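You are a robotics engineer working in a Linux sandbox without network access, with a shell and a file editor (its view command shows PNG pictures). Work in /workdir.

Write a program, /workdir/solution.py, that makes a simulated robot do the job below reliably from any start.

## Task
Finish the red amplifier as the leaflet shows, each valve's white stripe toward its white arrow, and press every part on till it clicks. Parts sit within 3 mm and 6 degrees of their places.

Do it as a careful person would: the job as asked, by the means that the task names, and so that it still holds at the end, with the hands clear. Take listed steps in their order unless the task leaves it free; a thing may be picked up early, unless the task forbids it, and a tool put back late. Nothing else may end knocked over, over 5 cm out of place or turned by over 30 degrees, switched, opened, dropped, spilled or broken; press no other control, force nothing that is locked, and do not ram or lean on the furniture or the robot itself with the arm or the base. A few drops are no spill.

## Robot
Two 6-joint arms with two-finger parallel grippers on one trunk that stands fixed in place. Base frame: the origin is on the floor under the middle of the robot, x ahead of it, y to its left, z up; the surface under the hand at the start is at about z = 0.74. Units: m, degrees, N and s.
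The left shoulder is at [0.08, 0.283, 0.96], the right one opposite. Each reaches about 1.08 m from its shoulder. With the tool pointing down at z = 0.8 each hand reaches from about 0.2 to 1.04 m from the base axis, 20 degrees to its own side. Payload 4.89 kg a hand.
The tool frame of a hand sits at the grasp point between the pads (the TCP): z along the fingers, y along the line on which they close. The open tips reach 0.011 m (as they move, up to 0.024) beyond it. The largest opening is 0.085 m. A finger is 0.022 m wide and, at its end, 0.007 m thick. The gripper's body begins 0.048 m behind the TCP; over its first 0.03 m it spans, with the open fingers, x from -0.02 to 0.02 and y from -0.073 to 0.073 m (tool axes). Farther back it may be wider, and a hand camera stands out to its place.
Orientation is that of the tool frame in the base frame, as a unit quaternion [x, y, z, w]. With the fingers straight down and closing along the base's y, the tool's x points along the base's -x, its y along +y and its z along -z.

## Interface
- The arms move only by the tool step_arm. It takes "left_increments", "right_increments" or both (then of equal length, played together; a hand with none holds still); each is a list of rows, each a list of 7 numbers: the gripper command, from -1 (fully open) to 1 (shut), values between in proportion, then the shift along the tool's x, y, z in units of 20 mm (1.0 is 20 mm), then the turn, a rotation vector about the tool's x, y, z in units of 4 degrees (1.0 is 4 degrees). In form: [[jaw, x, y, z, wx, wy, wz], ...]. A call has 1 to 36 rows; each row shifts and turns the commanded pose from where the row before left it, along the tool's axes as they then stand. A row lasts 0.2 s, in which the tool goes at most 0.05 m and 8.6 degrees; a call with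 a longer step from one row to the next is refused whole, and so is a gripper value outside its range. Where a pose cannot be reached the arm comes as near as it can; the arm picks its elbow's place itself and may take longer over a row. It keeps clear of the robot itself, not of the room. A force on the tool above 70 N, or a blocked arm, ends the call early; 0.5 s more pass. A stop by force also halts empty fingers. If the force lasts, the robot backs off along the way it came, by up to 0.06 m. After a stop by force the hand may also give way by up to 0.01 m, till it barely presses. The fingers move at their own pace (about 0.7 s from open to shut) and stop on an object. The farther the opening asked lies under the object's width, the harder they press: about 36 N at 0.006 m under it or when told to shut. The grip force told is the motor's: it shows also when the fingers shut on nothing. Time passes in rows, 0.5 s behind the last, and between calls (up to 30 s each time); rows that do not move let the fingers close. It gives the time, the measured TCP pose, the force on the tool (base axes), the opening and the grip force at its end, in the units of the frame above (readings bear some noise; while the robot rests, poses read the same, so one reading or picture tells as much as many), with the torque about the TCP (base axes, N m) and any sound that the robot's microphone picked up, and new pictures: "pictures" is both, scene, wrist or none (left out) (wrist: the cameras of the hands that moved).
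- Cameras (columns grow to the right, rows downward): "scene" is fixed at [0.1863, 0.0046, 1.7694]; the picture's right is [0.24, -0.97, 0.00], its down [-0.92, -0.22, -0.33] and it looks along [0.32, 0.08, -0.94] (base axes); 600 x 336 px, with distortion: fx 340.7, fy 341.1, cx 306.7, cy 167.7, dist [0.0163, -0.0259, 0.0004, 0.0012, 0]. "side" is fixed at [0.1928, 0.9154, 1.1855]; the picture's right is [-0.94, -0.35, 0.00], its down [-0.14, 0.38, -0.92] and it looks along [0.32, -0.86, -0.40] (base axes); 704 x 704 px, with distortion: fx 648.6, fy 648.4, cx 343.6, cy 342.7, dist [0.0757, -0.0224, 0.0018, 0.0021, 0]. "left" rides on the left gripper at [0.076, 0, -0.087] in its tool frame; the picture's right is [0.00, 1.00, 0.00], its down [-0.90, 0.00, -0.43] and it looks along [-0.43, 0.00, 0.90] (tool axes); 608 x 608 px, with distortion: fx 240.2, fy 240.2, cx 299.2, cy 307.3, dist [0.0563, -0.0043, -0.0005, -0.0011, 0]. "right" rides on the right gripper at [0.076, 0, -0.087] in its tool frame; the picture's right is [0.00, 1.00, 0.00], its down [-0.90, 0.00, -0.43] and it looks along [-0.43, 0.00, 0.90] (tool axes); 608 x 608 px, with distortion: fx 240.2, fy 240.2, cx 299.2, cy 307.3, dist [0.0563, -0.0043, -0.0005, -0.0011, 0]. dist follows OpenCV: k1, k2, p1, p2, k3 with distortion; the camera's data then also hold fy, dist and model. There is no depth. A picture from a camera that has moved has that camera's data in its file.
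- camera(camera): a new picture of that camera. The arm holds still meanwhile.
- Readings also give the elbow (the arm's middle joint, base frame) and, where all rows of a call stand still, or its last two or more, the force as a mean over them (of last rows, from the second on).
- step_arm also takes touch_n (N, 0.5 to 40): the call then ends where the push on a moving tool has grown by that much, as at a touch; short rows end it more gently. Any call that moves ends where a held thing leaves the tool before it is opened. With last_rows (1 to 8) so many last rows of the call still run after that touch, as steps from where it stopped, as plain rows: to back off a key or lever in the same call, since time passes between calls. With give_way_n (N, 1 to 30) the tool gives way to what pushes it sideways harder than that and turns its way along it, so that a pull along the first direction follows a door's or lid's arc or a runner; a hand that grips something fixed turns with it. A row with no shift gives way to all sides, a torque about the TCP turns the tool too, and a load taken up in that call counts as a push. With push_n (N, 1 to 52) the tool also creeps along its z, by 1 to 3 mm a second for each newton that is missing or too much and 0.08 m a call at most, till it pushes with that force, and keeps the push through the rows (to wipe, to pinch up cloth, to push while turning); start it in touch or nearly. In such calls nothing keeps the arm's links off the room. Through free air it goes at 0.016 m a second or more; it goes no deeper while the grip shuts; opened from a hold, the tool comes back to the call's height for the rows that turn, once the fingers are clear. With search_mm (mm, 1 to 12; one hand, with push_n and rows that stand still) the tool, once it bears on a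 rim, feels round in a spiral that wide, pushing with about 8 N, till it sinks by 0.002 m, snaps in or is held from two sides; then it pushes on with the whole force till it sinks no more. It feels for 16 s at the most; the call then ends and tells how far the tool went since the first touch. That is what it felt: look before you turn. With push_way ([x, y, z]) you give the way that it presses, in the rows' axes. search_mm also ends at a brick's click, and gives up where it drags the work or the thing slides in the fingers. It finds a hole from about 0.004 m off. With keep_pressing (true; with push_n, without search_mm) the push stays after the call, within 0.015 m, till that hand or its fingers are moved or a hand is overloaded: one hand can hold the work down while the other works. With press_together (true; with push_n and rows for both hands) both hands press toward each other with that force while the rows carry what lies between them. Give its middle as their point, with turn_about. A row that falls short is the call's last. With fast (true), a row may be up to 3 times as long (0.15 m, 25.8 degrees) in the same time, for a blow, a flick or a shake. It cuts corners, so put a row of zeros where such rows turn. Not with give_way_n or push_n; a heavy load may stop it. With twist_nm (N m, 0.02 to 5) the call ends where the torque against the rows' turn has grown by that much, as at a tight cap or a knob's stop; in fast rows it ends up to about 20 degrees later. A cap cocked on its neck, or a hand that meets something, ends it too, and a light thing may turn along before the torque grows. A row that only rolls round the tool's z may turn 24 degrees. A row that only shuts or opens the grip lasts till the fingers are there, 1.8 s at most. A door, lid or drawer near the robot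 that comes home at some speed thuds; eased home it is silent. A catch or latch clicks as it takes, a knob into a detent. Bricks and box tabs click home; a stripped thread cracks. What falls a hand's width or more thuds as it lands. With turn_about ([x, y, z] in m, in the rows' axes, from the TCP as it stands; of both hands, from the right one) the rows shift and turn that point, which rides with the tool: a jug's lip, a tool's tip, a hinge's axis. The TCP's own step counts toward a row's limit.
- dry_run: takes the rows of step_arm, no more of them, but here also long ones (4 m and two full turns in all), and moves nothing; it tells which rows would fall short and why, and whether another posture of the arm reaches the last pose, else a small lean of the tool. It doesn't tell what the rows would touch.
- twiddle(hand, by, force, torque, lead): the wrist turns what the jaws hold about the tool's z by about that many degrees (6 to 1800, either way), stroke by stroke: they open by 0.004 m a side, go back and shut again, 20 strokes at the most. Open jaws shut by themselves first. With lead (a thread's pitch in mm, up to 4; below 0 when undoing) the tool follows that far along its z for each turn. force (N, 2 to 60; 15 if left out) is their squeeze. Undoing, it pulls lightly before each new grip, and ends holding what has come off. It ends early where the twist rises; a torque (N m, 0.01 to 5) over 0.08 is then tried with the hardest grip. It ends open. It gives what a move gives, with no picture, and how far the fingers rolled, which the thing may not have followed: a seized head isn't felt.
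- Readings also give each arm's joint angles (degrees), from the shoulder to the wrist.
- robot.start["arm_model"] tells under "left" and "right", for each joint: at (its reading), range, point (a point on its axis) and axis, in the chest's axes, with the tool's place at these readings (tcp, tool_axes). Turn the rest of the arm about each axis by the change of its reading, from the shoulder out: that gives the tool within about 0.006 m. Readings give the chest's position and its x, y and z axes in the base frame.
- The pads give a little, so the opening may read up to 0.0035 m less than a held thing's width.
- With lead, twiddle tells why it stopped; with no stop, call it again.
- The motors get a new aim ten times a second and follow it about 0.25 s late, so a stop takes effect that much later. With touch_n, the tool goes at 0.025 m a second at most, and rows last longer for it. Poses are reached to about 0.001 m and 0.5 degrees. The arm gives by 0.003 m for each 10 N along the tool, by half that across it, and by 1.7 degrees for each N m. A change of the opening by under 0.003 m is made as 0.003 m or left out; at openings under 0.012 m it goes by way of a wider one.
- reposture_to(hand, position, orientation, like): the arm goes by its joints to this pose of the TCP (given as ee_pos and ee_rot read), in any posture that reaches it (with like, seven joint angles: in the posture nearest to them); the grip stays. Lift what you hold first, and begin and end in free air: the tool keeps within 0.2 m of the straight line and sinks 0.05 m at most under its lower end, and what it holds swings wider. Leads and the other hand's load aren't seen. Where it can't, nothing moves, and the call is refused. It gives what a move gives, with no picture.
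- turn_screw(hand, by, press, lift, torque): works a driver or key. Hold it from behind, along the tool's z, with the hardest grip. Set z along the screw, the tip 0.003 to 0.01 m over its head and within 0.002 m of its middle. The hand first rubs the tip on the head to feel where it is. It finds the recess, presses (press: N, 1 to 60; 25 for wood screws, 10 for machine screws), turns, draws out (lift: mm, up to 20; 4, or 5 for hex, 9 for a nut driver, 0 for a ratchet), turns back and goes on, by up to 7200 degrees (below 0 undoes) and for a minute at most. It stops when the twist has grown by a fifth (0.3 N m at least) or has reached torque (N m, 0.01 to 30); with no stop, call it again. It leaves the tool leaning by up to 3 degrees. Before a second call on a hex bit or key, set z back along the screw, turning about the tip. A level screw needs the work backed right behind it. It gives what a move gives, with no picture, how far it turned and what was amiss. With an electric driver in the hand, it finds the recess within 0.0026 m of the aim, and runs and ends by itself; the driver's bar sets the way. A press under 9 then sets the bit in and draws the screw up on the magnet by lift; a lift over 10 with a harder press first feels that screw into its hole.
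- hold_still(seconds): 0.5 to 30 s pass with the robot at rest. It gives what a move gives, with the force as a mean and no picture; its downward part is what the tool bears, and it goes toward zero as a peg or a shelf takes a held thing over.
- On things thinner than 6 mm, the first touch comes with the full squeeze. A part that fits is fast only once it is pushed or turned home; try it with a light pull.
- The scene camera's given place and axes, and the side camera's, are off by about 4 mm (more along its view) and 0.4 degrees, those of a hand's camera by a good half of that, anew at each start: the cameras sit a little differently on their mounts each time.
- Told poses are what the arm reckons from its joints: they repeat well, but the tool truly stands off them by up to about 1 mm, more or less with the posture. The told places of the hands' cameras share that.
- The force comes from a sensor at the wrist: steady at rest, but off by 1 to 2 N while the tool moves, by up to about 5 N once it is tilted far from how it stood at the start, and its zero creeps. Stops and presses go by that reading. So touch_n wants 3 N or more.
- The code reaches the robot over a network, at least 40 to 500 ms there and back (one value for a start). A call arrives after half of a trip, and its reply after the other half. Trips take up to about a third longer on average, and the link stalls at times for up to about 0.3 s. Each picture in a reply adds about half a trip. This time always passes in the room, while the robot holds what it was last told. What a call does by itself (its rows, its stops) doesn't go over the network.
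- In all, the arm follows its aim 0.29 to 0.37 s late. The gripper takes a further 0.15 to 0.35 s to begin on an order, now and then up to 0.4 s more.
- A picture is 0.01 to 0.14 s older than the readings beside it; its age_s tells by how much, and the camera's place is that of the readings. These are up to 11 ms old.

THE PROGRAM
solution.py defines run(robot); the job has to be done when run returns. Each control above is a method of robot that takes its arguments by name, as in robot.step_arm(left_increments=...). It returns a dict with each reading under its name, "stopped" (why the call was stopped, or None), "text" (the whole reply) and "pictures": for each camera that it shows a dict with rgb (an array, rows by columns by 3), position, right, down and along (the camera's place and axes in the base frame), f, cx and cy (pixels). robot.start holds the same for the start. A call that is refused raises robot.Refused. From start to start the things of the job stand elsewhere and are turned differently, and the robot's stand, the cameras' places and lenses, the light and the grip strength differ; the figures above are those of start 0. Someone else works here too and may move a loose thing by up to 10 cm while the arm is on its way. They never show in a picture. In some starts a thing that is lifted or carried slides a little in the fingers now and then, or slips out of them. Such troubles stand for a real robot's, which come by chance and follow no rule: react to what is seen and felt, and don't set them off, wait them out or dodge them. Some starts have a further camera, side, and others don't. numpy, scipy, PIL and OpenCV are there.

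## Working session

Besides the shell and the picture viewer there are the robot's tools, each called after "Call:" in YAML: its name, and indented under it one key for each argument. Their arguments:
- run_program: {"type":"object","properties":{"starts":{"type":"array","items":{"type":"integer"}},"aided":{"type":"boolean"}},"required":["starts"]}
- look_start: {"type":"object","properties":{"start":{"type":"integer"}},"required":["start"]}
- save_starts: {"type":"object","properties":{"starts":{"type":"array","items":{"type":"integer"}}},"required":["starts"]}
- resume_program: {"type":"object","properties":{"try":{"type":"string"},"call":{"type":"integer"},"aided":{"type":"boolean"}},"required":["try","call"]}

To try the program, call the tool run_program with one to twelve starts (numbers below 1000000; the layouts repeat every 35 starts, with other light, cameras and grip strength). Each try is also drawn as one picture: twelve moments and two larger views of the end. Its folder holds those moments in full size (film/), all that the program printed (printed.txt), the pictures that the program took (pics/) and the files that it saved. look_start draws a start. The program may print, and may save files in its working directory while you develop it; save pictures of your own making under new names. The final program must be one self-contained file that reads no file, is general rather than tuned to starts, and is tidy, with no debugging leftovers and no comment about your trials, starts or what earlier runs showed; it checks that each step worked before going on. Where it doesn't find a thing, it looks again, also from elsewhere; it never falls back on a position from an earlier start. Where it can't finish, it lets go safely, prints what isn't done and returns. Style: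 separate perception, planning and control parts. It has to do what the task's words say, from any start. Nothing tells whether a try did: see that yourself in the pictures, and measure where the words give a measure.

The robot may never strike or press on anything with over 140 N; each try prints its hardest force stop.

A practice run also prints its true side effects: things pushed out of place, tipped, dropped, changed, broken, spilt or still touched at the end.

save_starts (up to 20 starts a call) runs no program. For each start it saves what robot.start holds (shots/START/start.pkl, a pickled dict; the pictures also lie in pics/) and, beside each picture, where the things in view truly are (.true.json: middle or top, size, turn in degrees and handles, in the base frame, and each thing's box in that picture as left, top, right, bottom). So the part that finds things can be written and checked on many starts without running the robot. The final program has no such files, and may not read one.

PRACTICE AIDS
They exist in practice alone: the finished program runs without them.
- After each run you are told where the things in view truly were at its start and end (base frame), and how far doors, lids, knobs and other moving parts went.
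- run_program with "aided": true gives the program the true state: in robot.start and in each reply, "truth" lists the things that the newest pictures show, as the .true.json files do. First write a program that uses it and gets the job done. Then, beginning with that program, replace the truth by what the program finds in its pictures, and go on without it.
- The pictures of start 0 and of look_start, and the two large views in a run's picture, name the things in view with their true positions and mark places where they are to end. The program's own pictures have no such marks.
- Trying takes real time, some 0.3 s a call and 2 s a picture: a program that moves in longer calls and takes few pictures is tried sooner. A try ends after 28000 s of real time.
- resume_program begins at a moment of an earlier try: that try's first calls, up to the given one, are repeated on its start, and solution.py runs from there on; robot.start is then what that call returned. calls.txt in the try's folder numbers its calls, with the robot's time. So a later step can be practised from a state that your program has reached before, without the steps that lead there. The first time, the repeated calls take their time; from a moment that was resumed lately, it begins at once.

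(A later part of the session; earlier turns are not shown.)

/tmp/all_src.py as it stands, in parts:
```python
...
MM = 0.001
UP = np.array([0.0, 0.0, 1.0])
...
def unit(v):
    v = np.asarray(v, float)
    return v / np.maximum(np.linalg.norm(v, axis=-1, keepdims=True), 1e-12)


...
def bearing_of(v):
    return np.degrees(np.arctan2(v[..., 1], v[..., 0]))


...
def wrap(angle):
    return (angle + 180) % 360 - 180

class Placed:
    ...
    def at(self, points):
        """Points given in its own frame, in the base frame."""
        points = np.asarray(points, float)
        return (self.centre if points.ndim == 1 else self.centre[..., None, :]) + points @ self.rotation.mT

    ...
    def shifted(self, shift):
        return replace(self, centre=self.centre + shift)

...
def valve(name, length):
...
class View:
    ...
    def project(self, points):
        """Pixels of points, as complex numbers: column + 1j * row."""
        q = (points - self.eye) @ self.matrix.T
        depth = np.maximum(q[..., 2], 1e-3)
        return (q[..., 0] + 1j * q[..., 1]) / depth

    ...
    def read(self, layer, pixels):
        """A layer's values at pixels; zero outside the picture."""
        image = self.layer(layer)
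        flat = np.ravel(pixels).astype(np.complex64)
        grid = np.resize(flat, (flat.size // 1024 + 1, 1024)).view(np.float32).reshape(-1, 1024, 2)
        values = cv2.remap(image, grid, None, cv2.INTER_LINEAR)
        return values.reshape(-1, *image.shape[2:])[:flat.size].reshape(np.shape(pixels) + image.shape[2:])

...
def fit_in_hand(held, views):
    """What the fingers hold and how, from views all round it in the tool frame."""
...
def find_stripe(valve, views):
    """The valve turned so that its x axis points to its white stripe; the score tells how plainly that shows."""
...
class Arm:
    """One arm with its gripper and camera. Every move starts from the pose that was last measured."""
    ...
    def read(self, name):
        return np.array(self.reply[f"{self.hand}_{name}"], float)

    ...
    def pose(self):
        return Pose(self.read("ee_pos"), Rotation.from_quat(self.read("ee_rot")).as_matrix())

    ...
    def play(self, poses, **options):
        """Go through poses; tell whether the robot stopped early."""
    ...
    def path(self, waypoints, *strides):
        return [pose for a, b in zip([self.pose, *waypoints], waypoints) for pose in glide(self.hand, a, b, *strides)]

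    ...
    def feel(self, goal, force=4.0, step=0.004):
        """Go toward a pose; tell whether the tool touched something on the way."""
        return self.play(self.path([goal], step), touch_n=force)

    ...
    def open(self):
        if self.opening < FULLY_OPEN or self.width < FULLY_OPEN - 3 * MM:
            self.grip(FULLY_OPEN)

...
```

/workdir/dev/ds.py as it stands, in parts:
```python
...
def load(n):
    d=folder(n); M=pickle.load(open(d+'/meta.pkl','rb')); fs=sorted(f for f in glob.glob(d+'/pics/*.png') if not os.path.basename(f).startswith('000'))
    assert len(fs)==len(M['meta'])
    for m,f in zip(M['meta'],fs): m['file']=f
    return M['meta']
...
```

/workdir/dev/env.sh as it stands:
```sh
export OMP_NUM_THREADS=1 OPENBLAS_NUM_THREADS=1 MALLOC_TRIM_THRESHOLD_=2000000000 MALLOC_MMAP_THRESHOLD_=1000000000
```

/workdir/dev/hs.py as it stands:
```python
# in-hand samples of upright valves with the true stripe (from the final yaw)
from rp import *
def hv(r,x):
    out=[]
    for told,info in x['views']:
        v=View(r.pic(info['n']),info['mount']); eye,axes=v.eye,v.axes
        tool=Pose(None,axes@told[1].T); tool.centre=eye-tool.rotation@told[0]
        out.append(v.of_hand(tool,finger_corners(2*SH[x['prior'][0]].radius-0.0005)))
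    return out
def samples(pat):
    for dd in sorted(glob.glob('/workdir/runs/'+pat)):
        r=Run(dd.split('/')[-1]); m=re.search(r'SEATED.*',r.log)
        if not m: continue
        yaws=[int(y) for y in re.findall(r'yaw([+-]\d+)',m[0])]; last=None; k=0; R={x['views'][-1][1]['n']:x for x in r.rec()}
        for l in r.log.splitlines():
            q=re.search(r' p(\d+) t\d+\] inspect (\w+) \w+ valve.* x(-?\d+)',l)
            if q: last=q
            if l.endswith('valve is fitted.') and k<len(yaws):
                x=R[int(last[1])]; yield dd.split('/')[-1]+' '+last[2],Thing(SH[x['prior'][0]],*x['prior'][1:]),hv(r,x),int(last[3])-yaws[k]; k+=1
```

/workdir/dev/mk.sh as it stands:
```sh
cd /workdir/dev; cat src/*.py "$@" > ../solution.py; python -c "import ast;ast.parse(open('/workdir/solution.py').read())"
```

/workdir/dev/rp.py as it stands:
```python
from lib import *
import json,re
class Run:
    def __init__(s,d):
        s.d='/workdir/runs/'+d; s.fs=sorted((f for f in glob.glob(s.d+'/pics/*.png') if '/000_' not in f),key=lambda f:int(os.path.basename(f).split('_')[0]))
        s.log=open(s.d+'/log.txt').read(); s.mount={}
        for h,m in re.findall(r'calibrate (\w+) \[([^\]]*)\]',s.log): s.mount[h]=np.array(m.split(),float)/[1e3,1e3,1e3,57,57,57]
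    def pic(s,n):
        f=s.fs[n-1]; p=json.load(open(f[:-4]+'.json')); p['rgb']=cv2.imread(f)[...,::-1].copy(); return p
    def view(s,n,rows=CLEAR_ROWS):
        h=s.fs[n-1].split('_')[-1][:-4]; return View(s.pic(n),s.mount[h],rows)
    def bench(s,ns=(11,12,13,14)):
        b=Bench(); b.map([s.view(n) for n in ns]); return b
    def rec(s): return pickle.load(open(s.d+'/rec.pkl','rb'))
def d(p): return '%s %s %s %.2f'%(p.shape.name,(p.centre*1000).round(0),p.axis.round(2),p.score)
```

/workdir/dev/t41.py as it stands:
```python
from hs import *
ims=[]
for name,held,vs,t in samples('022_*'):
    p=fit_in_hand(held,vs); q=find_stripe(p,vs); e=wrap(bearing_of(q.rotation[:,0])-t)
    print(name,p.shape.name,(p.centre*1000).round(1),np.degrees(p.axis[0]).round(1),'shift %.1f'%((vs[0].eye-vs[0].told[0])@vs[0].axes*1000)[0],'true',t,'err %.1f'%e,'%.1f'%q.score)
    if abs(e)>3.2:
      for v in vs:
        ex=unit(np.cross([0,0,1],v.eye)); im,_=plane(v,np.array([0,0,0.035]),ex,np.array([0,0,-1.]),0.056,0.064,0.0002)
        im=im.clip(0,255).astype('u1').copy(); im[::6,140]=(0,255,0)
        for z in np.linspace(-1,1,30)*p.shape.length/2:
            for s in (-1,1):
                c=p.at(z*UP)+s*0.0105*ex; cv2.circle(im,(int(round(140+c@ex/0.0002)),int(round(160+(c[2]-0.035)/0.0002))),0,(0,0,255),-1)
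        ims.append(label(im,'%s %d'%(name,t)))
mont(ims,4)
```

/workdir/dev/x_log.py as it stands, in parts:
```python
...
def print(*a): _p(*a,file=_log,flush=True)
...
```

```bash
cd /workdir/dev && . ./env.sh && cat lib.py src/12_parts.py | cut -c1-220 && time python t41.py
```

```text
import glob
_src=''.join(open(f).read() for f in sorted(glob.glob('/workdir/dev/src/*.py')))
open('/tmp/all_src.py','w').write(_src)
exec(compile(_src,'/tmp/all_src.py','exec'))
from ds import *
import time
def bgr(v): return np.ascontiguousarray(np.clip(v.rgb[...,::-1],0,255).astype(np.uint8))
def show_field(f):
    h=(np.degrees(np.arctan2(f[...,1],f[...,0]))%360/2).astype(np.uint8); m=np.clip(np.hypot(f[...,0],f[...,1])*255,0,255).astype(np.uint8)
    return cv2.cvtColor(np.dstack([h,h*0+170,m]),cv2.COLOR_HSV2BGR)
CAL=pickle.load(open('/workdir/dev/calib.pkl','rb'))
def views(n,M,hand,prefix): return [View(picture(m),CAL[n,m['hand']][2]) for m in sel(M,hand,prefix)]
def plane(v,o,ex,ey,w,h,res):
    u=np.arange(-w/2,w/2+1e-9,res); t=np.arange(h/2,-h/2-1e-9,-res)
    px=v.project(np.asarray(o)+u[None,:,None]*ex+t[:,None,None]*ey); m=px.real.astype('f4'),px.imag.astype('f4')
    return cv2.remap(v.rgb[...,::-1].copy(),*m,cv2.INTER_CUBIC),cv2.remap(v.valid,*m,cv2.INTER_LINEAR)
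def fixtures(n): return [Thing(s,*p) for s,p in zip((AMPLIFIER,LEAFLET,VALVE_BOARD,KNOB_BOARD),pickle.load(open('/workdir/dev/fix.pkl','rb'))[n])]
TN={'short valve':SHORT_VALVE,'tall valve':TALL_VALVE,'short valve shield':SHORT_SHIELD,'tall valve shield':TALL_SHIELD,'volume knob':VOLUME_KNOB,'tone knob':TONE_KNOB,'jack adapter':JACK}
def draw(im,v,t,col=(0,255,0),k=1):
    R=frame(t.axis,v.eye-t.centre+1e-6) if t.shape.radius else t.rotation
    s=t.shape.cues['edge']; e=(v.eye-t.centre)@R; s=s[(s[:,6]*e[2]>=s[:,2]*s[:,6])&(s[:,7]>0)]
    for p in v.project(t.centre+s[:,:3]@R.T): cv2.circle(im,(int(p.real*k*16+(k-1)*8),int(p.imag*k*16+(k-1)*8)),12,col,-1,cv2.LINE_AA,4)
SH={s.name:s for s in KIT}
def patches(n):
    out=[]
    for d in pickle.load(open('/workdir/dev/patch.pkl','rb'))[n]:
        p=Patch.__new__(Patch); p.__dict__=d; out.append(p)
    return out
def valve(name, length):
    h = length / 2
    plate = np.linspace(22 - h, h - 19, 4)
    return Shape(name, [
        ("edge", 0.40, 0.40, flanks(10.5, 8 - h, h - 8, 8)),
        ("edge", 0.77, 0.22, flanks(10.3, h - 7.5, h - 3, 2, 2.5) + flanks(7.8, h - 3, h, 2, 5.5)),
        ("edge", 0.33, 0.30, near_arcs(10, [h - 7.5], 6)),
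        ("edge", 0.03, 0.89, far_arc(10.3, h - 7.5, 6)),
        ("edge", 0.33, 0.28, flanks(6.3, 19 - h, h - 16, 4)),
        ("edge", 0.35, 0.08, flanks(5.8, 1 - h, 17 - h, 3)),
        ("edge", 0.15, -0.05, flanks(2, 1 - h, 17 - h, 3)),
        ("edge", 0.71, 0.42, near_arcs(10, [7 - h], 6)),
        ("edge", 0.36, -0.01, near_arcs(6, [-h], 4)),
        ("edge", 0.52, 0.26, near_arcs(9.3, [19 - h], 4)),
        ("edge", 0.34, 0.10, near_arcs(10.5, [20 - h], 6)),
        ("edge", -0.28, -0.17, near_arcs(9, plate, 2)),
        ("edge", 0.42, 0.21, hatch(9, 7, 5, 21 - h, h - 8, 4)),
        ("edge", -0.22, -0.15, flanks(10.5, -h - 16, -h - 3, 2) + flanks(6, -h - 16, -h - 3, 2)),
        ("edge", -0.26, -0.03, flanks(10.5, h - 3, h + 2, 2)),
        ("bright line", 0.26, -0.08, near_arcs(9.3, [18 - h], 6)),
        ("bright line", 0.19, 0.25, near_arcs(9.3, [h - 15], 6)),
        ("bright line", 0.60, 0.23, flanks(5.5, 1 - h, 17 - h, 3) + flanks(2, 1 - h, 17 - h, 3)),
        ("dark line", 0.31, 0.16, hatch(3, 6, 7, -h, 7 - h, 2)),
        ("dark", 0.08, 0.21, spots([2], (-5, 0, 5), (h - 6, h - 3))),
        ("dark", -0.24, -0.24, spots([0], (-3, 3), (4 - h, 9 - h, 14 - h))),
        ("stark", 0.31, 0.21, spots([2], (-4, 0, 4), (h - 12, h - 7, h - 3))),
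        ("stark", -0.28, 0.12, spots([0], (-4, 4), (h + 6, h + 12))),
        ("stark", -0.18, -0.02, spots([0], (-4, 4), (-h - 5, -h - 10))),
        ("white", 0.21, -0.12, spots([9], (-6, -2, 2, 6), np.linspace(22 - h, h - 8, 3))),
        ("white", 0.22, 0.12, spots([7], (-4, 0, 4), [h - 4])),
        ("white", -0.31, -0.27, spots([9], (-6, -2, 2, 6), (8 - h, 14 - h))),
        ("white", -0.39, -0.18, spots([0], (-17, 17), plate) + spots([0], (-4, 4), (h + 10, -h - 7))),
        ("busy", 0.57, 0.45, spots([0], (-4, 4), (4 - h, 12 - h))),
        ("busy", 0.47, 0.50, spots([0], (-4, 4), (h - 12, h - 4))),
        ("busy", 0.58, 0.51, spots([0], (-4, 4), plate)),
        ("busy", -0.38, -0.11, spots([0], (-20, 20), plate) + spots([0], (-4, 4), (h + 13, -h - 10))),
        ("busy", -0.28, 0.24, spots([0], (-4, 4), (h + 6, h + 10))),
        ("tinted", -0.48, -0.03, spots([0], (-3, 3), plate)),
        ("seen", -1.25, -1.01, spots([0], [0], (-h, -h / 3, h / 3, h))),
    ], radius=10.5, length=length)


def shield(name, length):
    h = length / 2
    plain = np.linspace(17 - h, h - 14, 4)
    return Shape(name, [
        ("edge", 0.43, 0.33, flanks(16, -h, h, 10)),
        ("edge", 0.50, 0.33, near_arcs(16, [h], 8)),
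        ("edge", 0.09, 0.16, far_arc(16, h, 8)),
        ("edge", 0.40, 0.27, near_arcs(16, [-h], 8)),
        ("edge", 0.07, 0.10, far_arc(16, -h, 8)),
        ("edge", 0.18, 0.24, arc((0, 0, h), 5.5, 6, facing=1)),
        ("edge", -0.25, -0.04, near_arcs(16, plain, 3)),
        ("edge", 0.28, 0.06, line((15, -5, 14 - h), (15, -5, h - 11), 3) + line((15, 5, 14 - h), (15, 5, h - 11), 3)),
        ("edge", -0.30, -0.17, flanks(16, h + 3, h + 16, 2) + flanks(16, -h - 16, -h - 3, 2)),
        ("dark line", 0.45, 0.20, near_arcs(16, [12.5 - h], 6)),
        ("dark line", 0.42, 0.23, near_arcs(16, (h - 6.2, h - 9.3), 6)),
        ("dark line", -0.46, -0.14, near_arcs(16, (5 - h, 8 - h), 4)),
        ("dark line", -0.29, -0.07, near_arcs(16, [h - 14], 6)),
        ("bright line", 0.02, -0.01, near_arcs(16, [h - 7.7], 6)),
        ("pale", 0.18, 0.06, spots([15], (-6, 0, 6), np.linspace(4 - h, h - 3, 4))),
        ("tinted", -0.11, 0.02, spots([15], (-6, 0, 6), np.linspace(4 - h, h - 3, 4))),
        ("dark", 0.11, 0.16, spots((-2, 2), [0], [h], 1)),
        ("dark", 0.11, 0.18, spots((-7, 7), (-7, 7), [-h], -1)),
        ("dark", -0.20, -0.15, spots((-7, 7), (-7, 7), [h], 1)),
        ("busy", 0.14, 0.07, spots([15], (-5, 5), (h - 8, 12 - h))),
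        ("busy", 0.06, 0.03, spots([0], (-25, 25), plain)),
        ("seen", -0.62, -0.44, spots([0], (-14, 14), (-h, 0, h))),
    ], radius=16, length=length)


def knob(name, radius, colour):
    inner = (-0.45 * radius, 0.45 * radius)
    return Shape(name, [
        ("edge", 0.44, 0.40, flanks(radius, -9, 9, 5)),
        ("edge", 0.54, 0.49, near_arcs(radius, [9], 10)),
        ("edge", 0.46, 0.60, far_arc(radius, 9, 10)),
        ("edge", 0.44, 0.40, near_arcs(radius, [-9], 10)),
        ("edge", 0.14, 0.18, far_arc(radius, -9, 10)),
        ("edge", 0.13, 0.11, arc((0, 0, -9), 4, 8, facing=-1)),
        ("edge", -0.07, -0.14, arc((0, 0, 9), 4, 8, facing=1)),
        (colour, 0.23, 0.20, spots(inner, inner, [7])),
        (colour, -0.04, -0.08, spots([0.8 * radius], inner, (-4, 4))),
        ("tinted", -0.13, -0.15, spots(inner, inner, [7])),
        ("busy", -0.17, -0.35, spots((-3, 3), (-3, 3), [9], 1)),
        ("busy", 0.00, 0.02, spots((-3, 3), (-3, 3), [-9], -1)),
        ("seen", -0.47, -0.51, spots((-radius, radius), (-radius, radius), [0])),
    ], radius=radius, length=18)


SHORT_VALVE, TALL_VALVE = valve("short valve", 49), valve("tall valve", 71)
SHORT_SHIELD, TALL_SHIELD = shield("short shield", 50), shield("tall shield", 72)
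VOLUME_KNOB, TONE_KNOB = knob("volume knob", 17, "pale"), knob("tone knob", 12, "dark")
JACK = Shape("jack adapter", [
    ("edge", 0.8, 0.8, flanks(6.3, 4, 27, 6) + near_arcs(6.3, [27], 10) + far_arc(6.3, 27, 10)),
    ("edge", 0.3, 0.0, flanks(3.2, -24, 2, 5) + near_arcs(6.3, [4], 4)),
    ("edge", -0.2, 0.0, flanks(6.3, -12, 1, 3) + flanks(6.3, 30, 40, 3)),
    ("edge", 0.1, 0.1, arc((0, 0, 27), 1.8, 6, facing=1)),
    ("gold", 0.5, 0.5, spots([3], (-3, 3), (8, 14, 20))),
    ("gold", -0.3, -0.3, spots([0], (-11, 11), (8, 20))),
    ("seen", -0.3, -0.3, spots([0], [0], (4, 27))),
], radius=6.3, length=54)
VALVES, SHIELDS, KNOBS = (SHORT_VALVE, TALL_VALVE), (SHORT_SHIELD, TALL_SHIELD), (VOLUME_KNOB, TONE_KNOB)
KIT = [SHORT_VALVE, TALL_VALVE, TALL_VALVE, SHORT_SHIELD, TALL_SHIELD, TALL_SHIELD, VOLUME_KNOB, TONE_KNOB, JACK]
022_start1 left short valve [ 2.   0.  24.6] -0.3 shift -0.7 true -29 err 1.5 6.5
022_start1 right tall valve [-1.   0.  27.3] -0.0 shift 0.2 true 164 err -1.5 8.4
022_start1 right tall valve [-0.4  0.  28.4] 1.1 shift 0.3 true 137 err -1.5 10.2
022_start19 right short valve [-0.8  0.  27.4] 0.1 shift -2.0 true 104 err 2.5 6.8
022_start19 right tall valve [-0.5  0.  28.5] -0.4 shift -1.9 true 144 err 4.5 12.8
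022_start19 right tall valve [-1.1  0.  28.7] 0.2 shift -2.0 true 173 err 1.5 13.7
022_start3 right short valve [ 0.4  0.  32.9] -0.5 shift -0.6 true 164 err 3.5 12.4
022_start3 right tall valve [-0.7  0.  28.7] 0.5 shift -0.6 true 106 err 0.5 10.1
022_start3 right tall valve [ 0.6  0.  27.3] -0.4 shift -0.4 true 141 err 4.5 11.5
022_start6 left short valve [-1.9  0.  24. ] 0.4 shift -0.9 true -102 err 6.5 1.9
022_start6 right tall valve [ 2.3  0.  27.7] 0.1 shift -0.2 true 114 err 6.5 4.0
022_start6 right tall valve [-0.7  0.  29. ] 0.4 shift -0.7 true 138 err 0.5 9.8
022_start8 left short valve [-0.5  0.  31.8] -0.6 shift 0.1 true 46 err -0.5 7.8
022_start8 right tall valve [ 0.4  0.  27.3] -0.5 shift -0.1 true 178 err 1.5 11.9
022_start8 left tall valve [ 1.   0.  27.4] -0.3 shift 0.0 true -43 err 0.5 9.5
022_start9 right short valve [ 0.2  0.  33.7] -0.3 shift 0.0 true 144 err -1.5 9.8
022_start9 right tall valve [ 0.2  0.  28.9] -0.3 shift 0.0 true -144 err 0.5 9.5
022_start9 right tall valve [ 0.7  0.  28.3] -0.7 shift 0.4 true -163 err -0.5 8.6
real	0m54.444s
user	0m55.236s
sys	0m1.259s
```

View /tmp/m.png

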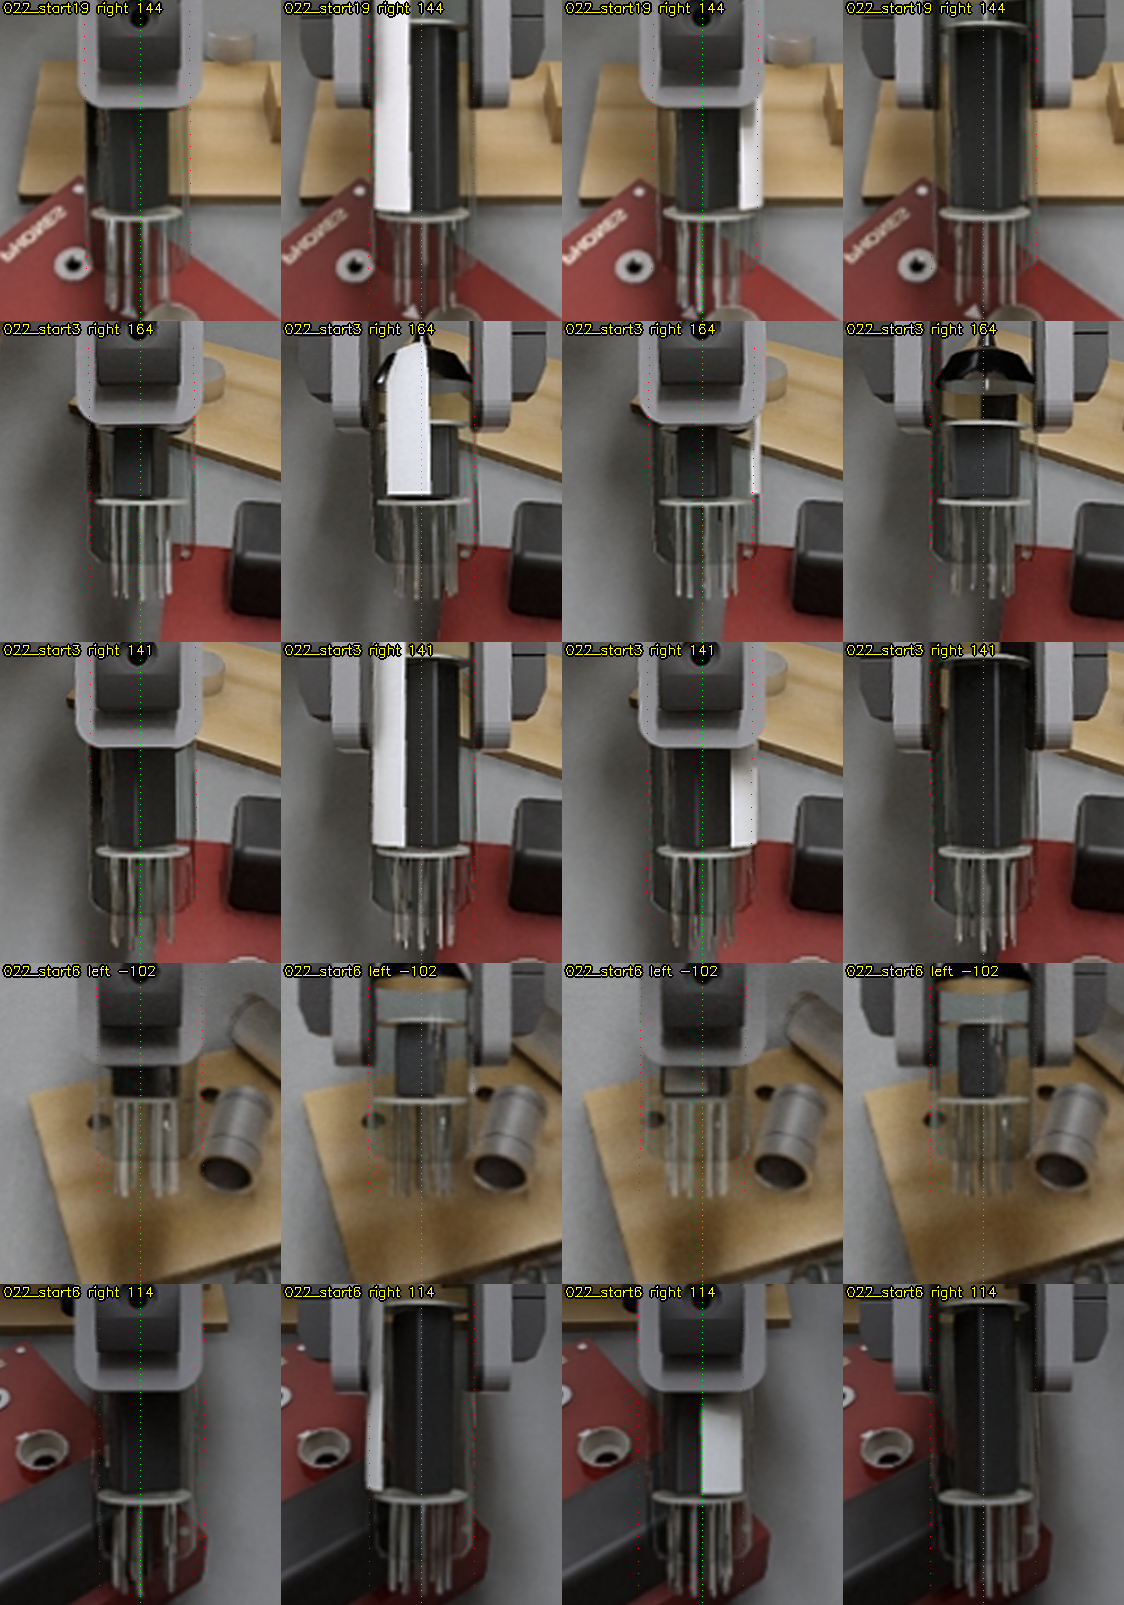

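```bash
cd /workdir/dev && . ./env.sh && cat > t43.py <<'E'
from hs import *
def disc_ends(valve, view, W, mode):
    across = unit(np.cross(valve.axis, view.eye - valve.centre))
    sides, heights = np.arange(-16, 16.01, 0.1) * MM, np.arange(-4, 4.01, 0.25) * MM
    points = valve.at((18.2 * MM - valve.shape.length / 2 + heights)[:, None, None] * UP) + sides[:, None] * across
    light = np.log(view.read("light", view.project(points))+20)
    k=5
    if mode==0: ridge = light[k:-k] - (light[:-2*k]+light[2*k:])/2
    else: ridge = np.maximum(light[k:-k] - np.maximum(light[:-2*k], light[2*k:]),0)
    fall = gaussian_filter1d(ridge, 4, 1, 1)
    ends = np.sqrt(np.maximum(fall[:, :-2*W], 0) * np.maximum(-fall[:, 2*W:], 0))
    return gaussian_filter1d(ends,1.5,0), sides[W:-W], across
def joint(p,vs,W,mode):
    E=[disc_ends(p,v,W,mode) for v in vs]
    xs,ss=np.meshgrid(np.arange(-4,4.01,0.05)*MM,np.arange(-1.5,1.51,0.05)*MM,indexing='ij')
    tot=0
    for e,sides,across in E:
        u=xs*across[0]+ss
        tot=tot+np.array([np.interp(u,sides,row) for row in e])
    h,i,j=np.unravel_index(tot.argmax(),tot.shape)
    return xs[i,j],ss[i,j],h,tot.max(),E[0][2]
if __name__=='__main__':
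  if not os.path.exists('/tmp/S.pkl'):
    S=[(name,fit_in_hand(held,vs),vs,t) for name,held,vs,t in samples('022_*')]
    for _,p,vs,t in S:
        p.shape=p.shape.name
        for v in vs: v.layers={k:v.layers[k] for k in ['seen']}; v.rgb=np.float16(v.rgb)
    pickle.dump(S,open('/tmp/S.pkl','wb'))
  S=pickle.load(open('/tmp/S.pkl','rb'))
  for _,p,vs,t in S:
    p.shape=SH[p.shape]
    for v in vs: v.rgb=np.float32(v.rgb)
  for mode in (0,1):
   for W in (86,88,90,92):
    out=[];errs=[]
    for name,p,vs,t in S:
        x,s,h,sc,_=joint(p,vs,W,mode)
        ws=[]
        for v in vs:
            w=copy(v); w.eye=v.eye-s*unit(np.cross(p.axis,v.eye-p.centre)); ws.append(w)
        q=find_stripe(p.shifted([x,0,0]),ws); e=wrap(bearing_of(q.rotation[:,0])-t)
        out.append((name,x*1000,s*1000,h,sc*100,e,q.score)); errs.append(e)
    errs=np.array(errs); print(mode,W,np.mean([o[4] for o in out]).round(2),errs.mean().round(2),errs.std().round(2),errs)
    if W==90:
        for o in out: print('   %s x%+.2f s%+.2f h%d %.1f err %.1f %.1f'%o)
E
time python t43.py
```

```text
0 86 7.75 -5.39 30.22 [  11.4997    0.5       2.495     0.5       1.4995    0.5       5.4996    0.4994    0.4995 -129.5008    0.5       2.4992   -1.4983    1.5       1.4995    2.4997    0.5003    1.5012]
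0 88 9.12 -6.33 29.41 [   0.4996    0.5       1.495    -0.5       1.4995    0.5       3.4995   -0.5006    0.4995 -127.5008    0.5       2.4992   -1.4983   -0.5001    1.4995    2.4997    0.5003    0.5011]
0 90 11.03 -6.5 29.36 [   0.4996    0.5       1.495    -0.5       1.4995    0.5       2.4994    0.4994    0.4995 -127.5008    0.5       1.4992   -1.4983   -0.5001    0.4995    1.4997    0.5003    0.5011]
   022_start1 left x-3.80 s+0.00 h12 3.1 err 0.5 4.1
   022_start1 right x+0.60 s+0.40 h12 10.3 err 0.5 8.9
   022_start1 right x+0.40 s+0.30 h11 6.8 err 1.5 10.9
   022_start19 right x-0.50 s-0.10 h11 7.6 err -0.5 7.2
   022_start19 right x-0.55 s-0.25 h12 12.9 err 1.5 14.4
   022_start19 right x-0.20 s-0.20 h12 17.9 err 0.5 13.7
   022_start3 right x-0.45 s-0.15 h11 9.7 err 2.5 12.4
   022_start3 right x+0.55 s-0.45 h10 13.9 err 0.5 9.6
   022_start3 right x-0.70 s-0.30 h10 15.1 err 0.5 14.3
   022_start6 left x-2.45 s+0.25 h11 6.9 err -127.5 1.9
   022_start6 right x-1.85 s-0.05 h9 11.7 err 0.5 8.5
   022_start6 right x+0.70 s-0.10 h9 12.3 err 1.5 10.8
   022_start8 left x-0.15 s-0.15 h11 13.3 err -1.5 7.7
   022_start8 right x-0.10 s-0.30 h10 9.9 err -0.5 11.9
   022_start8 left x-0.00 s+0.00 h11 14.3 err 0.5 9.5
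   022_start9 right x+0.30 s+0.30 h12 10.8 err 1.5 9.6
   022_start9 right x+0.40 s+0.30 h8 10.2 err 0.5 9.7
   022_start9 right x+0.50 s+0.30 h11 11.8 err 0.5 8.1
0 92 12.37 -6.56 29.1 [   0.4996    0.5       1.495    -0.5       0.4994    0.5       1.4994   -0.5006    0.4995 -126.5008    0.5       2.4992   -1.4983   -0.5001    0.4995    1.4997    0.5003    0.5011]
1 86 3.15 -6.22 30.77 [   7.4997    0.5       6.4952    0.5       1.4995    0.5       4.4995    2.4993    1.4995 -130.5007  -13.5      10.4993  -14.4985    0.4999    7.4996    3.4997   -1.4997    0.5011]
1 88 4.47 0.5 1.86 [ 4.4997  0.5    -1.505  -0.5     2.4995  0.5     2.4994  1.4994  1.4995 -1.4996 -2.5     2.4992 -1.4983 -0.5001 -1.5005  2.4997  0.5003 -0.4989]
1 90 6.0 7.94 30.0 [  3.4996   0.5     -0.505   -0.5      2.4995   0.5      2.4994   1.4994   0.4995 131.5007  -0.5      2.4992  -1.4983  -0.5001  -0.5005   1.4997   0.5003  -0.4989]
   022_start1 left x-0.70 s+0.20 h12 2.1 err 3.5 6.9
   022_start1 right x+0.70 s+0.40 h12 6.2 err 0.5 8.8
   022_start1 right x+0.20 s+0.00 h11 2.8 err -0.5 10.6
   022_start19 right x-0.60 s+0.00 h11 6.0 err -0.5 7.2
   022_start19 right x-0.55 s-0.15 h12 6.6 err 2.5 14.3
   022_start19 right x-0.20 s-0.20 h11 11.8 err 0.5 13.7
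   022_start3 right x-0.40 s-0.20 h12 8.8 err 2.5 12.2
   022_start3 right x+0.45 s-0.15 h11 7.9 err 1.5 9.7
   022_start3 right x-0.55 s-0.25 h11 6.3 err 0.5 14.1
   022_start6 left x+0.90 s+0.10 h11 5.0 err 131.5 1.9
   022_start6 right x-1.80 s-0.20 h10 5.6 err -0.5 8.4
   022_start6 right x+0.90 s-0.10 h10 4.3 err 2.5 10.6
   022_start8 left x-0.25 s-0.05 h11 7.9 err -1.5 7.6
   022_start8 right x-0.10 s-0.30 h10 6.2 err -0.5 11.9
   022_start8 left x+0.30 s-0.10 h13 5.3 err -0.5 9.5
   022_start9 right x+0.30 s+0.30 h12 6.0 err 1.5 9.6
   022_start9 right x+0.30 s+0.20 h9 3.0 err 0.5 9.7
   022_start9 right x+0.65 s+0.15 h11 6.1 err -0.5 8.1
1 92 6.95 7.72 30.05 [  3.4996   0.5     -1.505   -0.5      2.4995   0.5      1.4994  -0.5006   0.4995 131.5007  -0.5      2.4992  -1.4983  -0.5001  -0.5005   1.4997   0.5003  -0.4989]
real	1m19.559s
user	0m58.180s
sys	0m23.796s
```

```bash
cd /workdir/dev && sed -n '50,140p' ../runs/022_start6/log.txt | cut -c1-170; echo ------; sed -n '66,100p' ../runs/022_start9/log.txt | cut -c1-190
```

```text
  [317-352 p59 t763] fit True
The second tall valve is fitted.
  [352-364 p62 t789] look_closely left short shield [431.4 137.7 770. ] [-0.31  0.95  0.  ] 0.85 err [0.4 0.7 0. ] tilt 90 yaw 21.0
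  [364-376 p62 t819] pick left grasp w32 o48 m16.4 firm axis [-0.17 -0.05 -0.98] width 31.4
  [376-390 p66 t846] inspect left short shield [11.5  0.  15.4] [ 1.  0. -0.] 0.22 x90 err [-0.4  0.7  0.3] tilt 45 yaw 69.0
  [390-406 p66 t872] hand_over right short shield [-0.   0.5 29.5] [-0.  0. -1.] 0.22
  [406-419 p70 t896] inspect right short shield [ 0.3  0.  29.5] [-0.  0. -1.] 0.39 x90 err [ 0.5 -0.3 -0.8] tilt 45 yaw -10.0
  [423-424 p71 t908] check_amplifier True 0.64 err [0.1 0.2] 0.3
  [425-426 p72 t912] check_amplifier True 0.64 err [0.1 0.1] 0.3
      feel 4 True [ 0.3 -0.2  0.8] [0. 0. 0.]
      ! call 431 snap stopped in row 7 (right hand): the force on the tool changed by as much as was asked; the commanded pose now lies on the row's lin
      feel 30.0 True [-0.2 -0.4 13.5] [-1.  1.  1.]
  [419-433 p72 t928] fit True
The short shield is fitted.
  [433-445 p75 t954] look_closely left tall shield [396.2 214.3 770. ] [0.57 0.82 0.  ] 0.76 err [0.2 0.3 0. ] tilt 91 yaw -32.0
  [445-457 p75 t983] pick left grasp w32 o48 m17.7 firm axis [-0.  0. -1.] width 31.7
  [457-471 p79 t1011] inspect left tall shield [ 4.7  0.  13.9] [ 1.  0. -0.] 0.34 x90 err [ 0.5  1.  -0.1] tilt 45 yaw 114.0
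  [471-487 p79 t1038] hand_over right tall shield [ 0.1  0.5 36.4] [ 0.  0. -1.] 0.34
  [487-500 p83 t1061] inspect right tall shield [-0.2  0.  36.4] [ 0.  0. -1.] 0.32 x90 err [ 0.7  0.3 -0.8] tilt 45 yaw 13.0
  [504-505 p84 t1076] check_amplifier True 0.63 err [0.2 0.2] 0.3
  [506-507 p85 t1080] check_amplifier True 0.61 err [ 0.4 -0. ] 0.3
      feel 4 True [ 0.  -0.1  5.2] [-1. -1.  0.]
      ! call 512 snap stopped in row 10 (right hand): the force on the tool changed by as much as was asked; the commanded pose now lies on the row's li
      feel 30.0 True [ 0.  -0.  13.4] [-3. -2.  0.]
  [500-514 p85 t1098] fit True
The first tall shield is fitted.
  [514-526 p88 t1125] look_closely left tall shield [361.1 114.8 770. ] [-0.98 -0.22  0.  ] 0.75 err [0.1 0.8 0. ] tilt 91 yaw 105.0
  [526-538 p88 t1157] pick left grasp w32 o48 m17.7 firm axis [ 0. -0. -1.] width 31.4
  [538-552 p92 t1186] inspect left tall shield [ 4.9  0.  14.3] [1. 0. 0.] 0.34 x90 err [-0.1  1.2  0.4] tilt 45 yaw 111.0
  [552-568 p92 t1214] hand_over right tall shield [ 0.1  0.7 35.3] [-0. -0. -1.] 0.34
  [568-581 p96 t1237] inspect right tall shield [-0.6  0.  35.3] [-0.  0. -1.] 0.32 x90 err [ 0.3 -0.4 -0.1] tilt 45 yaw 11.0
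  [585-586 p97 t1252] check_amplifier True 0.45 err [0.3 0.3] 0.4
  [587-588 p98 t1256] check_amplifier True 0.45 err [0.5 0.2] 0.4
      feel 4 True [0.  0.3 9.9] [-0. -0.  0.]
      feel 4 True [ 0.1  0.4 11.2] [ 0. -0.  0.]
      feel 4 True [ 0.5  0.2 11.3] [0. 0. 0.]
      feel 4 True [ 0.1 -0.4 10.4] [ 0. -0.  0.]
      feel 4 False [ 0.4 -0.5  0.9] [3. 2. 0.]
      ! call 612 snap stopped in row 8 (right hand): the force on the tool changed by as much as was asked; the commanded pose now lies on the row's lin
      feel 30.0 True [ 0.5 -0.3 13.1] [0. 1. 1.]
  [581-614 p98 t1300] fit True
The second tall shield is fitted.
  [614-627 p102 t1317] search volume knob 0 volume knob 0.62 | tone knob 0.56 | jack adapter 0.53
  [627-639 p105 t1359] look_closely left volume knob [ 354.3 -368.5  759. ] [0. 0. 1.] 0.72 err [0.3 0.5 0. ] tilt 0 yaw 59.0
  [639-651 p105 t1389] pick right grasp w34 o50 m13.4 firm axis [ 0.  0. -1.] width 33.6
      holes 0.00 0.25
  [651-665 p110 t1419] inspect right volume knob [ 0.1  0.  20.2] [ 0.  0. -1.] 0.22 x90 err [ 0.1 -0.4 -1.7] tilt 45 yaw -77.0
  [669-670 p111 t1433] check_amplifier True 0.53 err [ 0.3 -0.2] 0.1
  [671-672 p112 t1438] check_amplifier True 0.50 err [ 0.2 -0.4] 0.2
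      feel 4 True [0.3 0.1 7.4] [ 0.  0. -0.]
      ! call 677 snap 
      feel 30.0 False [-0.6  0.2  7.7] [-5. -2. 22.]
  [665-681 p112 t1454] fit True
The volume knob is fitted.
  [681-691 p115 t1482] look_closely right tone knob [ 428.6 -309.   759. ] [0. 0. 1.] 0.53 err [ 0.6 -0.   0. ] tilt 0 yaw -138.0
  [691-701 p115 t1506] pick right grasp w24 o40 m14.4 firm axis [ 0.  0. -1.] width 23.7
      holes 0.01 0.25
  [701-715 p120 t1534] inspect right tone knob [ 0.5  0.  21.3] [ 0.  0. -1.] 0.04 x90 err [ 0.1 -0.  -1. ] tilt 45 yaw 79.0
  [719-720 p121 t1545] check_amplifier True 0.51 err [0.3 0. ] 0.2
  [721-722 p122 t1550] check_amplifier True 0.39 err [0.3 0.1] 0.2
      feel 4 True [-0.2 -0.4  6.8] [ 0.  0. -0.]
      ! call 725 snap 
      feel 30.0 False [-0.8  0.1  8.8] [-9. -6. 28.]
  [715-729 p122 t1564] fit True
The tone knob is fitted.
  [729-741 p125 t1586] look_closely right jack adapter [ 509.6 -350.7  779. ] [0. 0. 1.] 0.62 err [-0.4  0.3  0. ] tilt 0 yaw -91.0
  [741-753 p125 t1612] pick right grasp w13 o29 m14.7 firm axis [ 0.  0. -1.] width 12.8
  [755-756 p126 t1622] check_amplifier True 0.57 err [ 0.2 -0. ] 0.2
  [757-758 p127 t1626] check_amplifier True 0.53 err [ 0.1 -0. ] 0.2
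      feel 4 True [-0.5 -0.4 26.6] [1. 0. 0.]
      feel 4 True [-0.5 -0.1 19.1] [ 0. -0.  1.]
      ! call 768 snap 
      feel 30.0 False [ 0.3 -0.2 10. ] [-5. -1. 24.]
  [753-772 p127 t1651] fit True
The jack adapter is fitted.
  [772-775 p127 t1655] recover 
SEATED 9 -0,0,1 yaw+7 | -0,-0,1 yaw+6 | 0,0,1 yaw+0 | -0,0,0 | -0,-0,-0 | 0,0,-0 | 0,-0,0 | 0,-1,0 | 0,0,0
END real 1098 cpu 268 sim 1655 calls 776 pics 128
------
  [469-481 p82 t926] look_closely left tall shield [496. 387. 756.] [-0.99  0.14  0.  ] 0.40 err [-1. -0.  0.] tilt 90 yaw -98.0
  [481-493 p82 t950] pick left grasp w32 o48 m17.7 firm axis [-0. -0. -1.] width 31.8
  [493-507 p86 t978] inspect left tall shield [ 4.7  0.  14.5] [ 1.  0. -0.] 0.24 x90 err [0.3 0.9 0.6] tilt 45 yaw 85.0
  [507-523 p86 t1001] hand_over right tall shield [-0.1  0.3 37. ] [-0.01  0.   -1.  ] 0.24
  [523-536 p90 t1019] inspect right tall shield [-0.1  0.  37. ] [-0.  0. -1.] 0.38 x90 err [0.2 0.8 0.2] tilt 45 yaw -3.0
  [540-541 p91 t1029] check_amplifier False 0.53 err [0.2 0.6] 0.1
  [541-549 p93 t1040] follow_amplifier err [0.4 0.3] 0.1
  [553-554 p94 t1048] check_amplifier True 0.52 err [1.  0.9] 0.0
  [555-556 p95 t1051] check_amplifier True 0.47 err [0.9 0.6] 0.0
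      feel 4 False [0.1 0.1 0.3] [-1. -0.  1.]
      feel 30.0 False [0.8 0.9 7. ] [-3.  1. 20.]
      ! call 570 None stopped in row 15 (right hand): the force on the tool changed by as much as was asked; the commanded pose now lies on the row's li
      feel 36 True [ 0.4  1.1 15.9] [-0.  0.  3.]
      feel 4 True [0.4 0.2 5. ] [-0. -1.  1.]
  [565-573 p95 t1080] press_home True
  [536-573 p95 t1080] fit True
The first tall shield is fitted.
  [573-585 p98 t1103] look_closely left tall shield [371.1 146.  770. ] [-0.97  0.22  0.  ] 0.52 err [-0.9  0.   0. ] tilt 91 yaw 79.0
  [585-597 p98 t1132] pick left grasp w32 o48 m17.7 firm axis [-0. -0. -1.] width 31.1
  [597-611 p102 t1156] inspect left tall shield [ 3.9  0.  14. ] [ 1.    0.   -0.03] 0.26 x90 err [0.2 0.8 0.6] tilt 44 yaw 113.0
  [611-627 p102 t1178] hand_over right tall shield [-0.4  0.1 37.4] [ 0.  0. -1.] 0.26
  [627-640 p106 t1197] inspect right tall shield [-1.1  0.  38.4] [ 0.  0. -1.] 0.35 x90 err [-0.3  0.9 -0.4] tilt 45 yaw 11.0
  [644-645 p107 t1209] check_amplifier True 0.63 err [0.8 0.7] -0.0
  [646-647 p108 t1212] check_amplifier True 0.62 err [0.7 0.7] -0.0
      feel 4 True [-0.5 -0.2 -0.4] [-1. -0.  1.]
      ! call 653 None stopped in row 7 (right hand): the force on the tool changed by as much as was asked; the commanded pose now lies on the row's lin
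      feel 30.0 True [-0.6  0.  13.1] [-0.  0.  1.]
      ! call 660 None stopped in row 15 (right hand): the force on the tool changed by as much as was asked; the commanded pose now lies on the row's li
      feel 36 True [ 0.5  0.3 15.8] [0. 0. 2.]
      feel 4 True [-0.2  0.1  4.8] [-2. -1.  1.]
  [655-663 p108 t1241] press_home True
  [640-663 p108 t1241] fit True
The second tall shield is fitted.
  [663-676 p112 t1252] search volume knob 0 tone knob 0.51 | jack adapter 0.43 | volume knob 0.38
  [676-686 p115 t1283] look_closely right volume knob [ 547.  -274.9  755.7] [0.57 0.19 0.8 ] 0.50 err [ 1.   0.1 -1.3] tilt 34 yaw 121.0
```

```bash
cd /workdir/runs/022_start9 && ls && sed -n '555,575p' calls.txt | cut -c1-250; grep -n -i "snap" log.txt | cut -c1-60; tail -3 log.txt; cat printed.txt | tail -20; python /workdir/dev/sl.py 022 2>/dev/null | tail -5; cat /workdir/dev/sl.py
```

```text
calls.txt
film
film.png
log.txt
pics
printed.txt
rec.pkl
solution.py
555 1050.8 s step_arm
556 1050.9 s camera
557 1052.4 s step_arm
558 1053.3 s step_arm
559 1054.1 s step_arm
560 1062.0 s step_arm
561 1064.3 s step_arm
562 1065.1 s step_arm
563 1066.0 s step_arm
564 1067.2 s step_arm
565 1068.2 s step_arm
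566 1069.7 s step_arm
567 1070.5 s step_arm
568 1071.4 s step_arm
569 1072.2 s step_arm
570 1075.9 s step_arm
571 1076.8 s step_arm
572 1078.9 s step_arm
573 1079.9 s step_arm
574 1084.8 s dry_run
575 1087.6 s step_arm
18:      ! call 171 snap stopped in row 10 (right hand): the
34:      ! call 279 snap stopped in row 8 (right hand): the 
50:      ! call 388 snap stopped in row 8 (right hand): the 
62:      ! call 467 snap stopped in row 8 (right hand): the 
129:      ! call 875 snap 
140:      ! call 927 snap 
149:      ! call 965 snap 
  [969-972 p168 t1773] recover 
SEATED 9 -0,0,1 yaw-2 | 0,-0,1 yaw+1 | -0,0,1 yaw+0 | -0,0,0 | -1,-1,-0 | -0,0,-0 | 0,-1,0 | -0,-0,0 | 0,-0,0
END real 1328 cpu 400 sim 1773 calls 973 pics 169
 [854-855 p149 t1578] check_amplifier False 1.09 err [0.9 -0.1] -0.2
 [855-863 p151 t1588] follow_amplifier err [0.1 -0.2] 0.1
 [969-972 p168 t1773] recover 
SEATED 9 -0,0,1 yaw-2 | 0,-0,1 yaw+1 | -0,0,1 yaw+0 | -0,0,0 | -1,-1,-0 | -0,0,-0 | 0,-1,0 | -0,-0,0 | 0,-0,0
END real 1328 cpu 400 sim 1773 calls 973 pics 169
# the unusual lines of run logs
import sys,re,glob
for d in sys.argv[1:]:
  for f in sorted(glob.glob(f'/workdir/runs/{d}*/log.txt')):
    print('==',f.split('/')[-2]); L=open(f).read().splitlines(); pecks=0; maps=0; srch=0
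    for l in L:
        show=False
        if 'feel 4 ' in l: pecks+=1; last=l; continue
        if '] fit ' in l or 'put_down' in l:
            if pecks>1: print('      pecks',pecks)
            pecks=0; show='put_down' in l or 'False' in l
        elif 'map_table' in l: maps+=1; show=maps>2 or min(map(float,re.findall(r' (-?\d\.\d\d)',l)[:4]))<0.8
        elif 'calibrate' in l: show=False
        elif '] search' in l: srch+=1; show=srch>2
        elif 'look_closely' in l:
            e=re.search(r'(-?\d\.\d\d) err \[([^\]]*)\]',l); show='NOT' in l or not e or float(e[1])<0.3 or max(abs(float(x)) for x in e[2].split())>2
        elif '] pick' in l: show='LOOSE' in l or float(re.search(r' m(-?[\d.]+)',l)[1])<8
        elif '] inspect' in l:
            e=re.search(r'err \[([^\]]*)\]',l); show=not e or max(abs(float(x)) for x in e[1].split())>2
        elif 'hand_over' in l: show='None' in l
        elif 'check_amp' in l:
            show='False' in l or float(l.split('True')[1].split()[0])<0.3
        elif 'snap' in l or 'feel 30' in l or 'is fitted' in l: show=False
        elif 'holes' in l: a,b=map(float,l.split()[1:]); show=abs(a-b)<0.15
        else: show=True
        if show: print(re.sub(r'\s+',' ',l).replace('[ ','[')[:170])
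```

```bash
cd /workdir/dev && cat > x4.py <<'E'

def run(robot):
    arm=Arm(robot,'right'); arm.opening=0
    def show(tag): print(tag,(arm.pose.centre*1000).round(1),arm.read('ft_force').round(1),round(arm.width*1000,1),arm.reply.get('heard'),(arm.reply.get('stopped') or '')[:40])
    show('start'); p0=arm.pose
    def truth():
        x=robot.camera(camera='right')
        for t in x.get('truth') or []:
            if 'valve' in t['name'] or 'amp' in t['name']: print('   ',t['name'],t['centre'],t['yaw'],t['tilt'])
    truth()
    for k in range(6):
        arm.play([arm.pose.shifted(0.0015*UP)]); show('pull')
        if arm.read('ft_force')[2]<-8: break
    truth()
    for f in (20,30,40,50):
        arm.feel(p0.shifted(-0.025*UP),f,0.002); show('press %d'%f)
        arm.play([arm.pose.shifted(0.004*UP)]); show('  back')
    truth()
E
sh mk.sh x4.py
```

```text
(no output)
```

Call:
resume_program:
  try: "022_start9"
  call: 563
  aided: true

```text
start 9: the program crashed; ended at 1081 s after 15 calls; force stops 0; side effects: shield right is still touched; picture: runs/023_start9/film.png
truly, at the start (base frame, m): headphone amplifier middle [0.399, -0.058, 0.784], turned 8.0 degrees; short valve middle [0.378, 0.287, 0.75], turned 4.0 degrees; tall valve middle [0.334, 0.238, 0.75], turned -80.0 degrees; tall valve middle [0.578, 0.214, 0.75], turned 75.0 degrees; short valve shield middle [0.439, 0.144, 0.77], turned 16.0 degrees; tall valve shield middle [0.372, 0.146, 0.77], turned 79.0 degrees; tall valve shield middle [0.497, 0.387, 0.756], turned -98.0 degrees; volume knob middle [0.546, -0.275, 0.757], turned 121.0 degrees; tone knob middle [0.394, -0.279, 0.759], turned 59.0 degrees; jack adapter middle [0.498, -0.245, 0.779], turned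 -71.0 degrees; amplifier leaflet middle [0.72, -0.089, 0.873], turned -82.0 degrees; valve board middle [0.455, 0.205, 0.747], turned -90.0 degrees; knob board middle [0.432, -0.267, 0.761], turned -71.0 degrees; recorder foot joint middle [0.38, 0.48, 0.762], turned -90.0 degrees; recorder case middle [0.535, 0.56, 0.749], turned -90.0 degrees; recorder head joint middle [0.38, 0.597, 0.763], turned -90.0 degrees
truly, at the end (base frame, m): headphone amplifier middle [0.399, -0.058, 0.784], turned 8.0 degrees; short valve middle [0.398, -0.051, 0.801], turned 6.0 degrees; tall valve middle [0.335, -0.06, 0.812], turned 9.0 degrees; tall valve middle [0.461, -0.042, 0.812], turned 8.0 degrees; short valve shield middle [0.398, -0.051, 0.808], turned 69.0 degrees; tall valve shield middle [0.372, 0.146, 0.77], turned 79.0 degrees; tall valve shield middle [0.335, -0.061, 0.819], turned 124.0 degrees; volume knob middle [0.546, -0.275, 0.757], turned 121.0 degrees; tone knob middle [0.394, -0.279, 0.759], turned 59.0 degrees; jack adapter middle [0.498, -0.245, 0.779], turned -71.0 degrees; knob board middle [0.432, -0.267, 0.761], turned -71.0 degrees; valve board middle [0.455, 0.205, 0.747], turned -90.0 degrees; recorder foot joint middle [0.38, 0.48, 0.762], turned -90.0 degrees; recorder head joint middle [0.38, 0.597, 0.763], turned -90.0 degrees; recorder middle joint middle [0.317, 0.555, 0.76], turned -90.0 degrees; recorder rest middle [0.35, 0.555, 0.746], turned -90.0 degrees
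 amplifier [0.399, -0.058, 0.784] 8.0 0
    short valve [0.398, -0.051, 0.801] 6.0 0
    tall valve [0.335, -0.06, 0.812] 9.0 0
    tall valve [0.461, -0.042, 0.812] 8.0 0
    short valve shield [0.398, -0.051, 0.808] 69.0 0
    tall valve shield [0.372, 0.146, 0.77] 79.0 91
    tall valve shield [0.334, -0.061, 0.819] 124.0 0
    valve board [0.455, 0.205, 0.747] -90.0 0
pull [335.4 -59.5 849.9] [-0.9 -0.1  0.7] 32.6 None 
pull [335.3 -59.4 852. ] [-0.6 -0.3  0. ] 32.6 None 
pull [335.4 -59.3 852.9] [-0.6 -0.1  0.1] 32.6 None 
pull [335.4 -59.4 854.9] [-1.6 -0.3  0.5] 32.6 None 
pull [335.7 -59.6 856. ] [-1.5  0.   0.5] 32.6 None 
pull [335.5 -59.3 857.7] [-1.3 -0.8  0.1] 32.6 None 
    headphone amplifier [0.399, -0.058, 0.784] 8.0 0
    short valve [0.398, -0.051, 0.801] 6.0 0
    tall valve [0.335, -0.06, 0.812] 9.0 0
    tall valve [0.461, -0.042, 0.812] 8.0 0
    short valve shield [0.398, -0.051, 0.808] 69.0 0
    tall valve shield [0.372, 0.146, 0.77] 79.0 91
    tall valve shield [0.335, -0.061, 0.828] 124.0 0
    valve board [0.455, 0.205, 0.747] -90.0 0
press 20 [335.7 -59.3 848.6] [-1.7 -0.5  0.3] 32.6 None stopped in row 9 (right hand): the force
  back [335.6 -59.4 852.7] [-1.6  0.1  0. ] 32.6 None 
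press 30 [336.9 -58.5 831.5] [-2.9 -0.4 19. ] 32.6 None 
  back [336.9 -58.6 831.5] [-1.4  1.4  7.3] 32.6 None 
press 40 [336.4 -58.7 828.9] [ 1.8  0.2 21.3] 32.6 None 
  back [336.3 -58.7 828.9] [4.4 2.7 9.4] 32.6 None 
Traceback (most recent call last):
  File "solution.py", line 1860, in run
    arm.feel(p0.shifted(-0.025*UP),f,0.002); show('press %d'%f)
    ~~~~~~~~^^^^^^^^^^^^^^^^^^^^^^^^^^^^^^^
  File "solution.py", line 1477, in feel
    return self.play(self.path([goal], step), touch_n=force)
           ~~~~~~~~~^^^^^^^^^^^^^^^^^^^^^^^^^^^^^^^^^^^^^^^^
  File "solution.py", line 1424, in play
    self.reply = self.robot.step_arm(**{f"{self.hand}_increments": rows[first:first + 36]}, **options)
                 ~~~~~~~~~~~~~~~~~~~^^^^^^^^^^^^^^^^^^^^^^^^^^^^^^^^^^^^^^^^^^^^^^^^^^^^^^^^^^^^^^^^^^
Refused: 50 is not a number from 0.5 to 40
```

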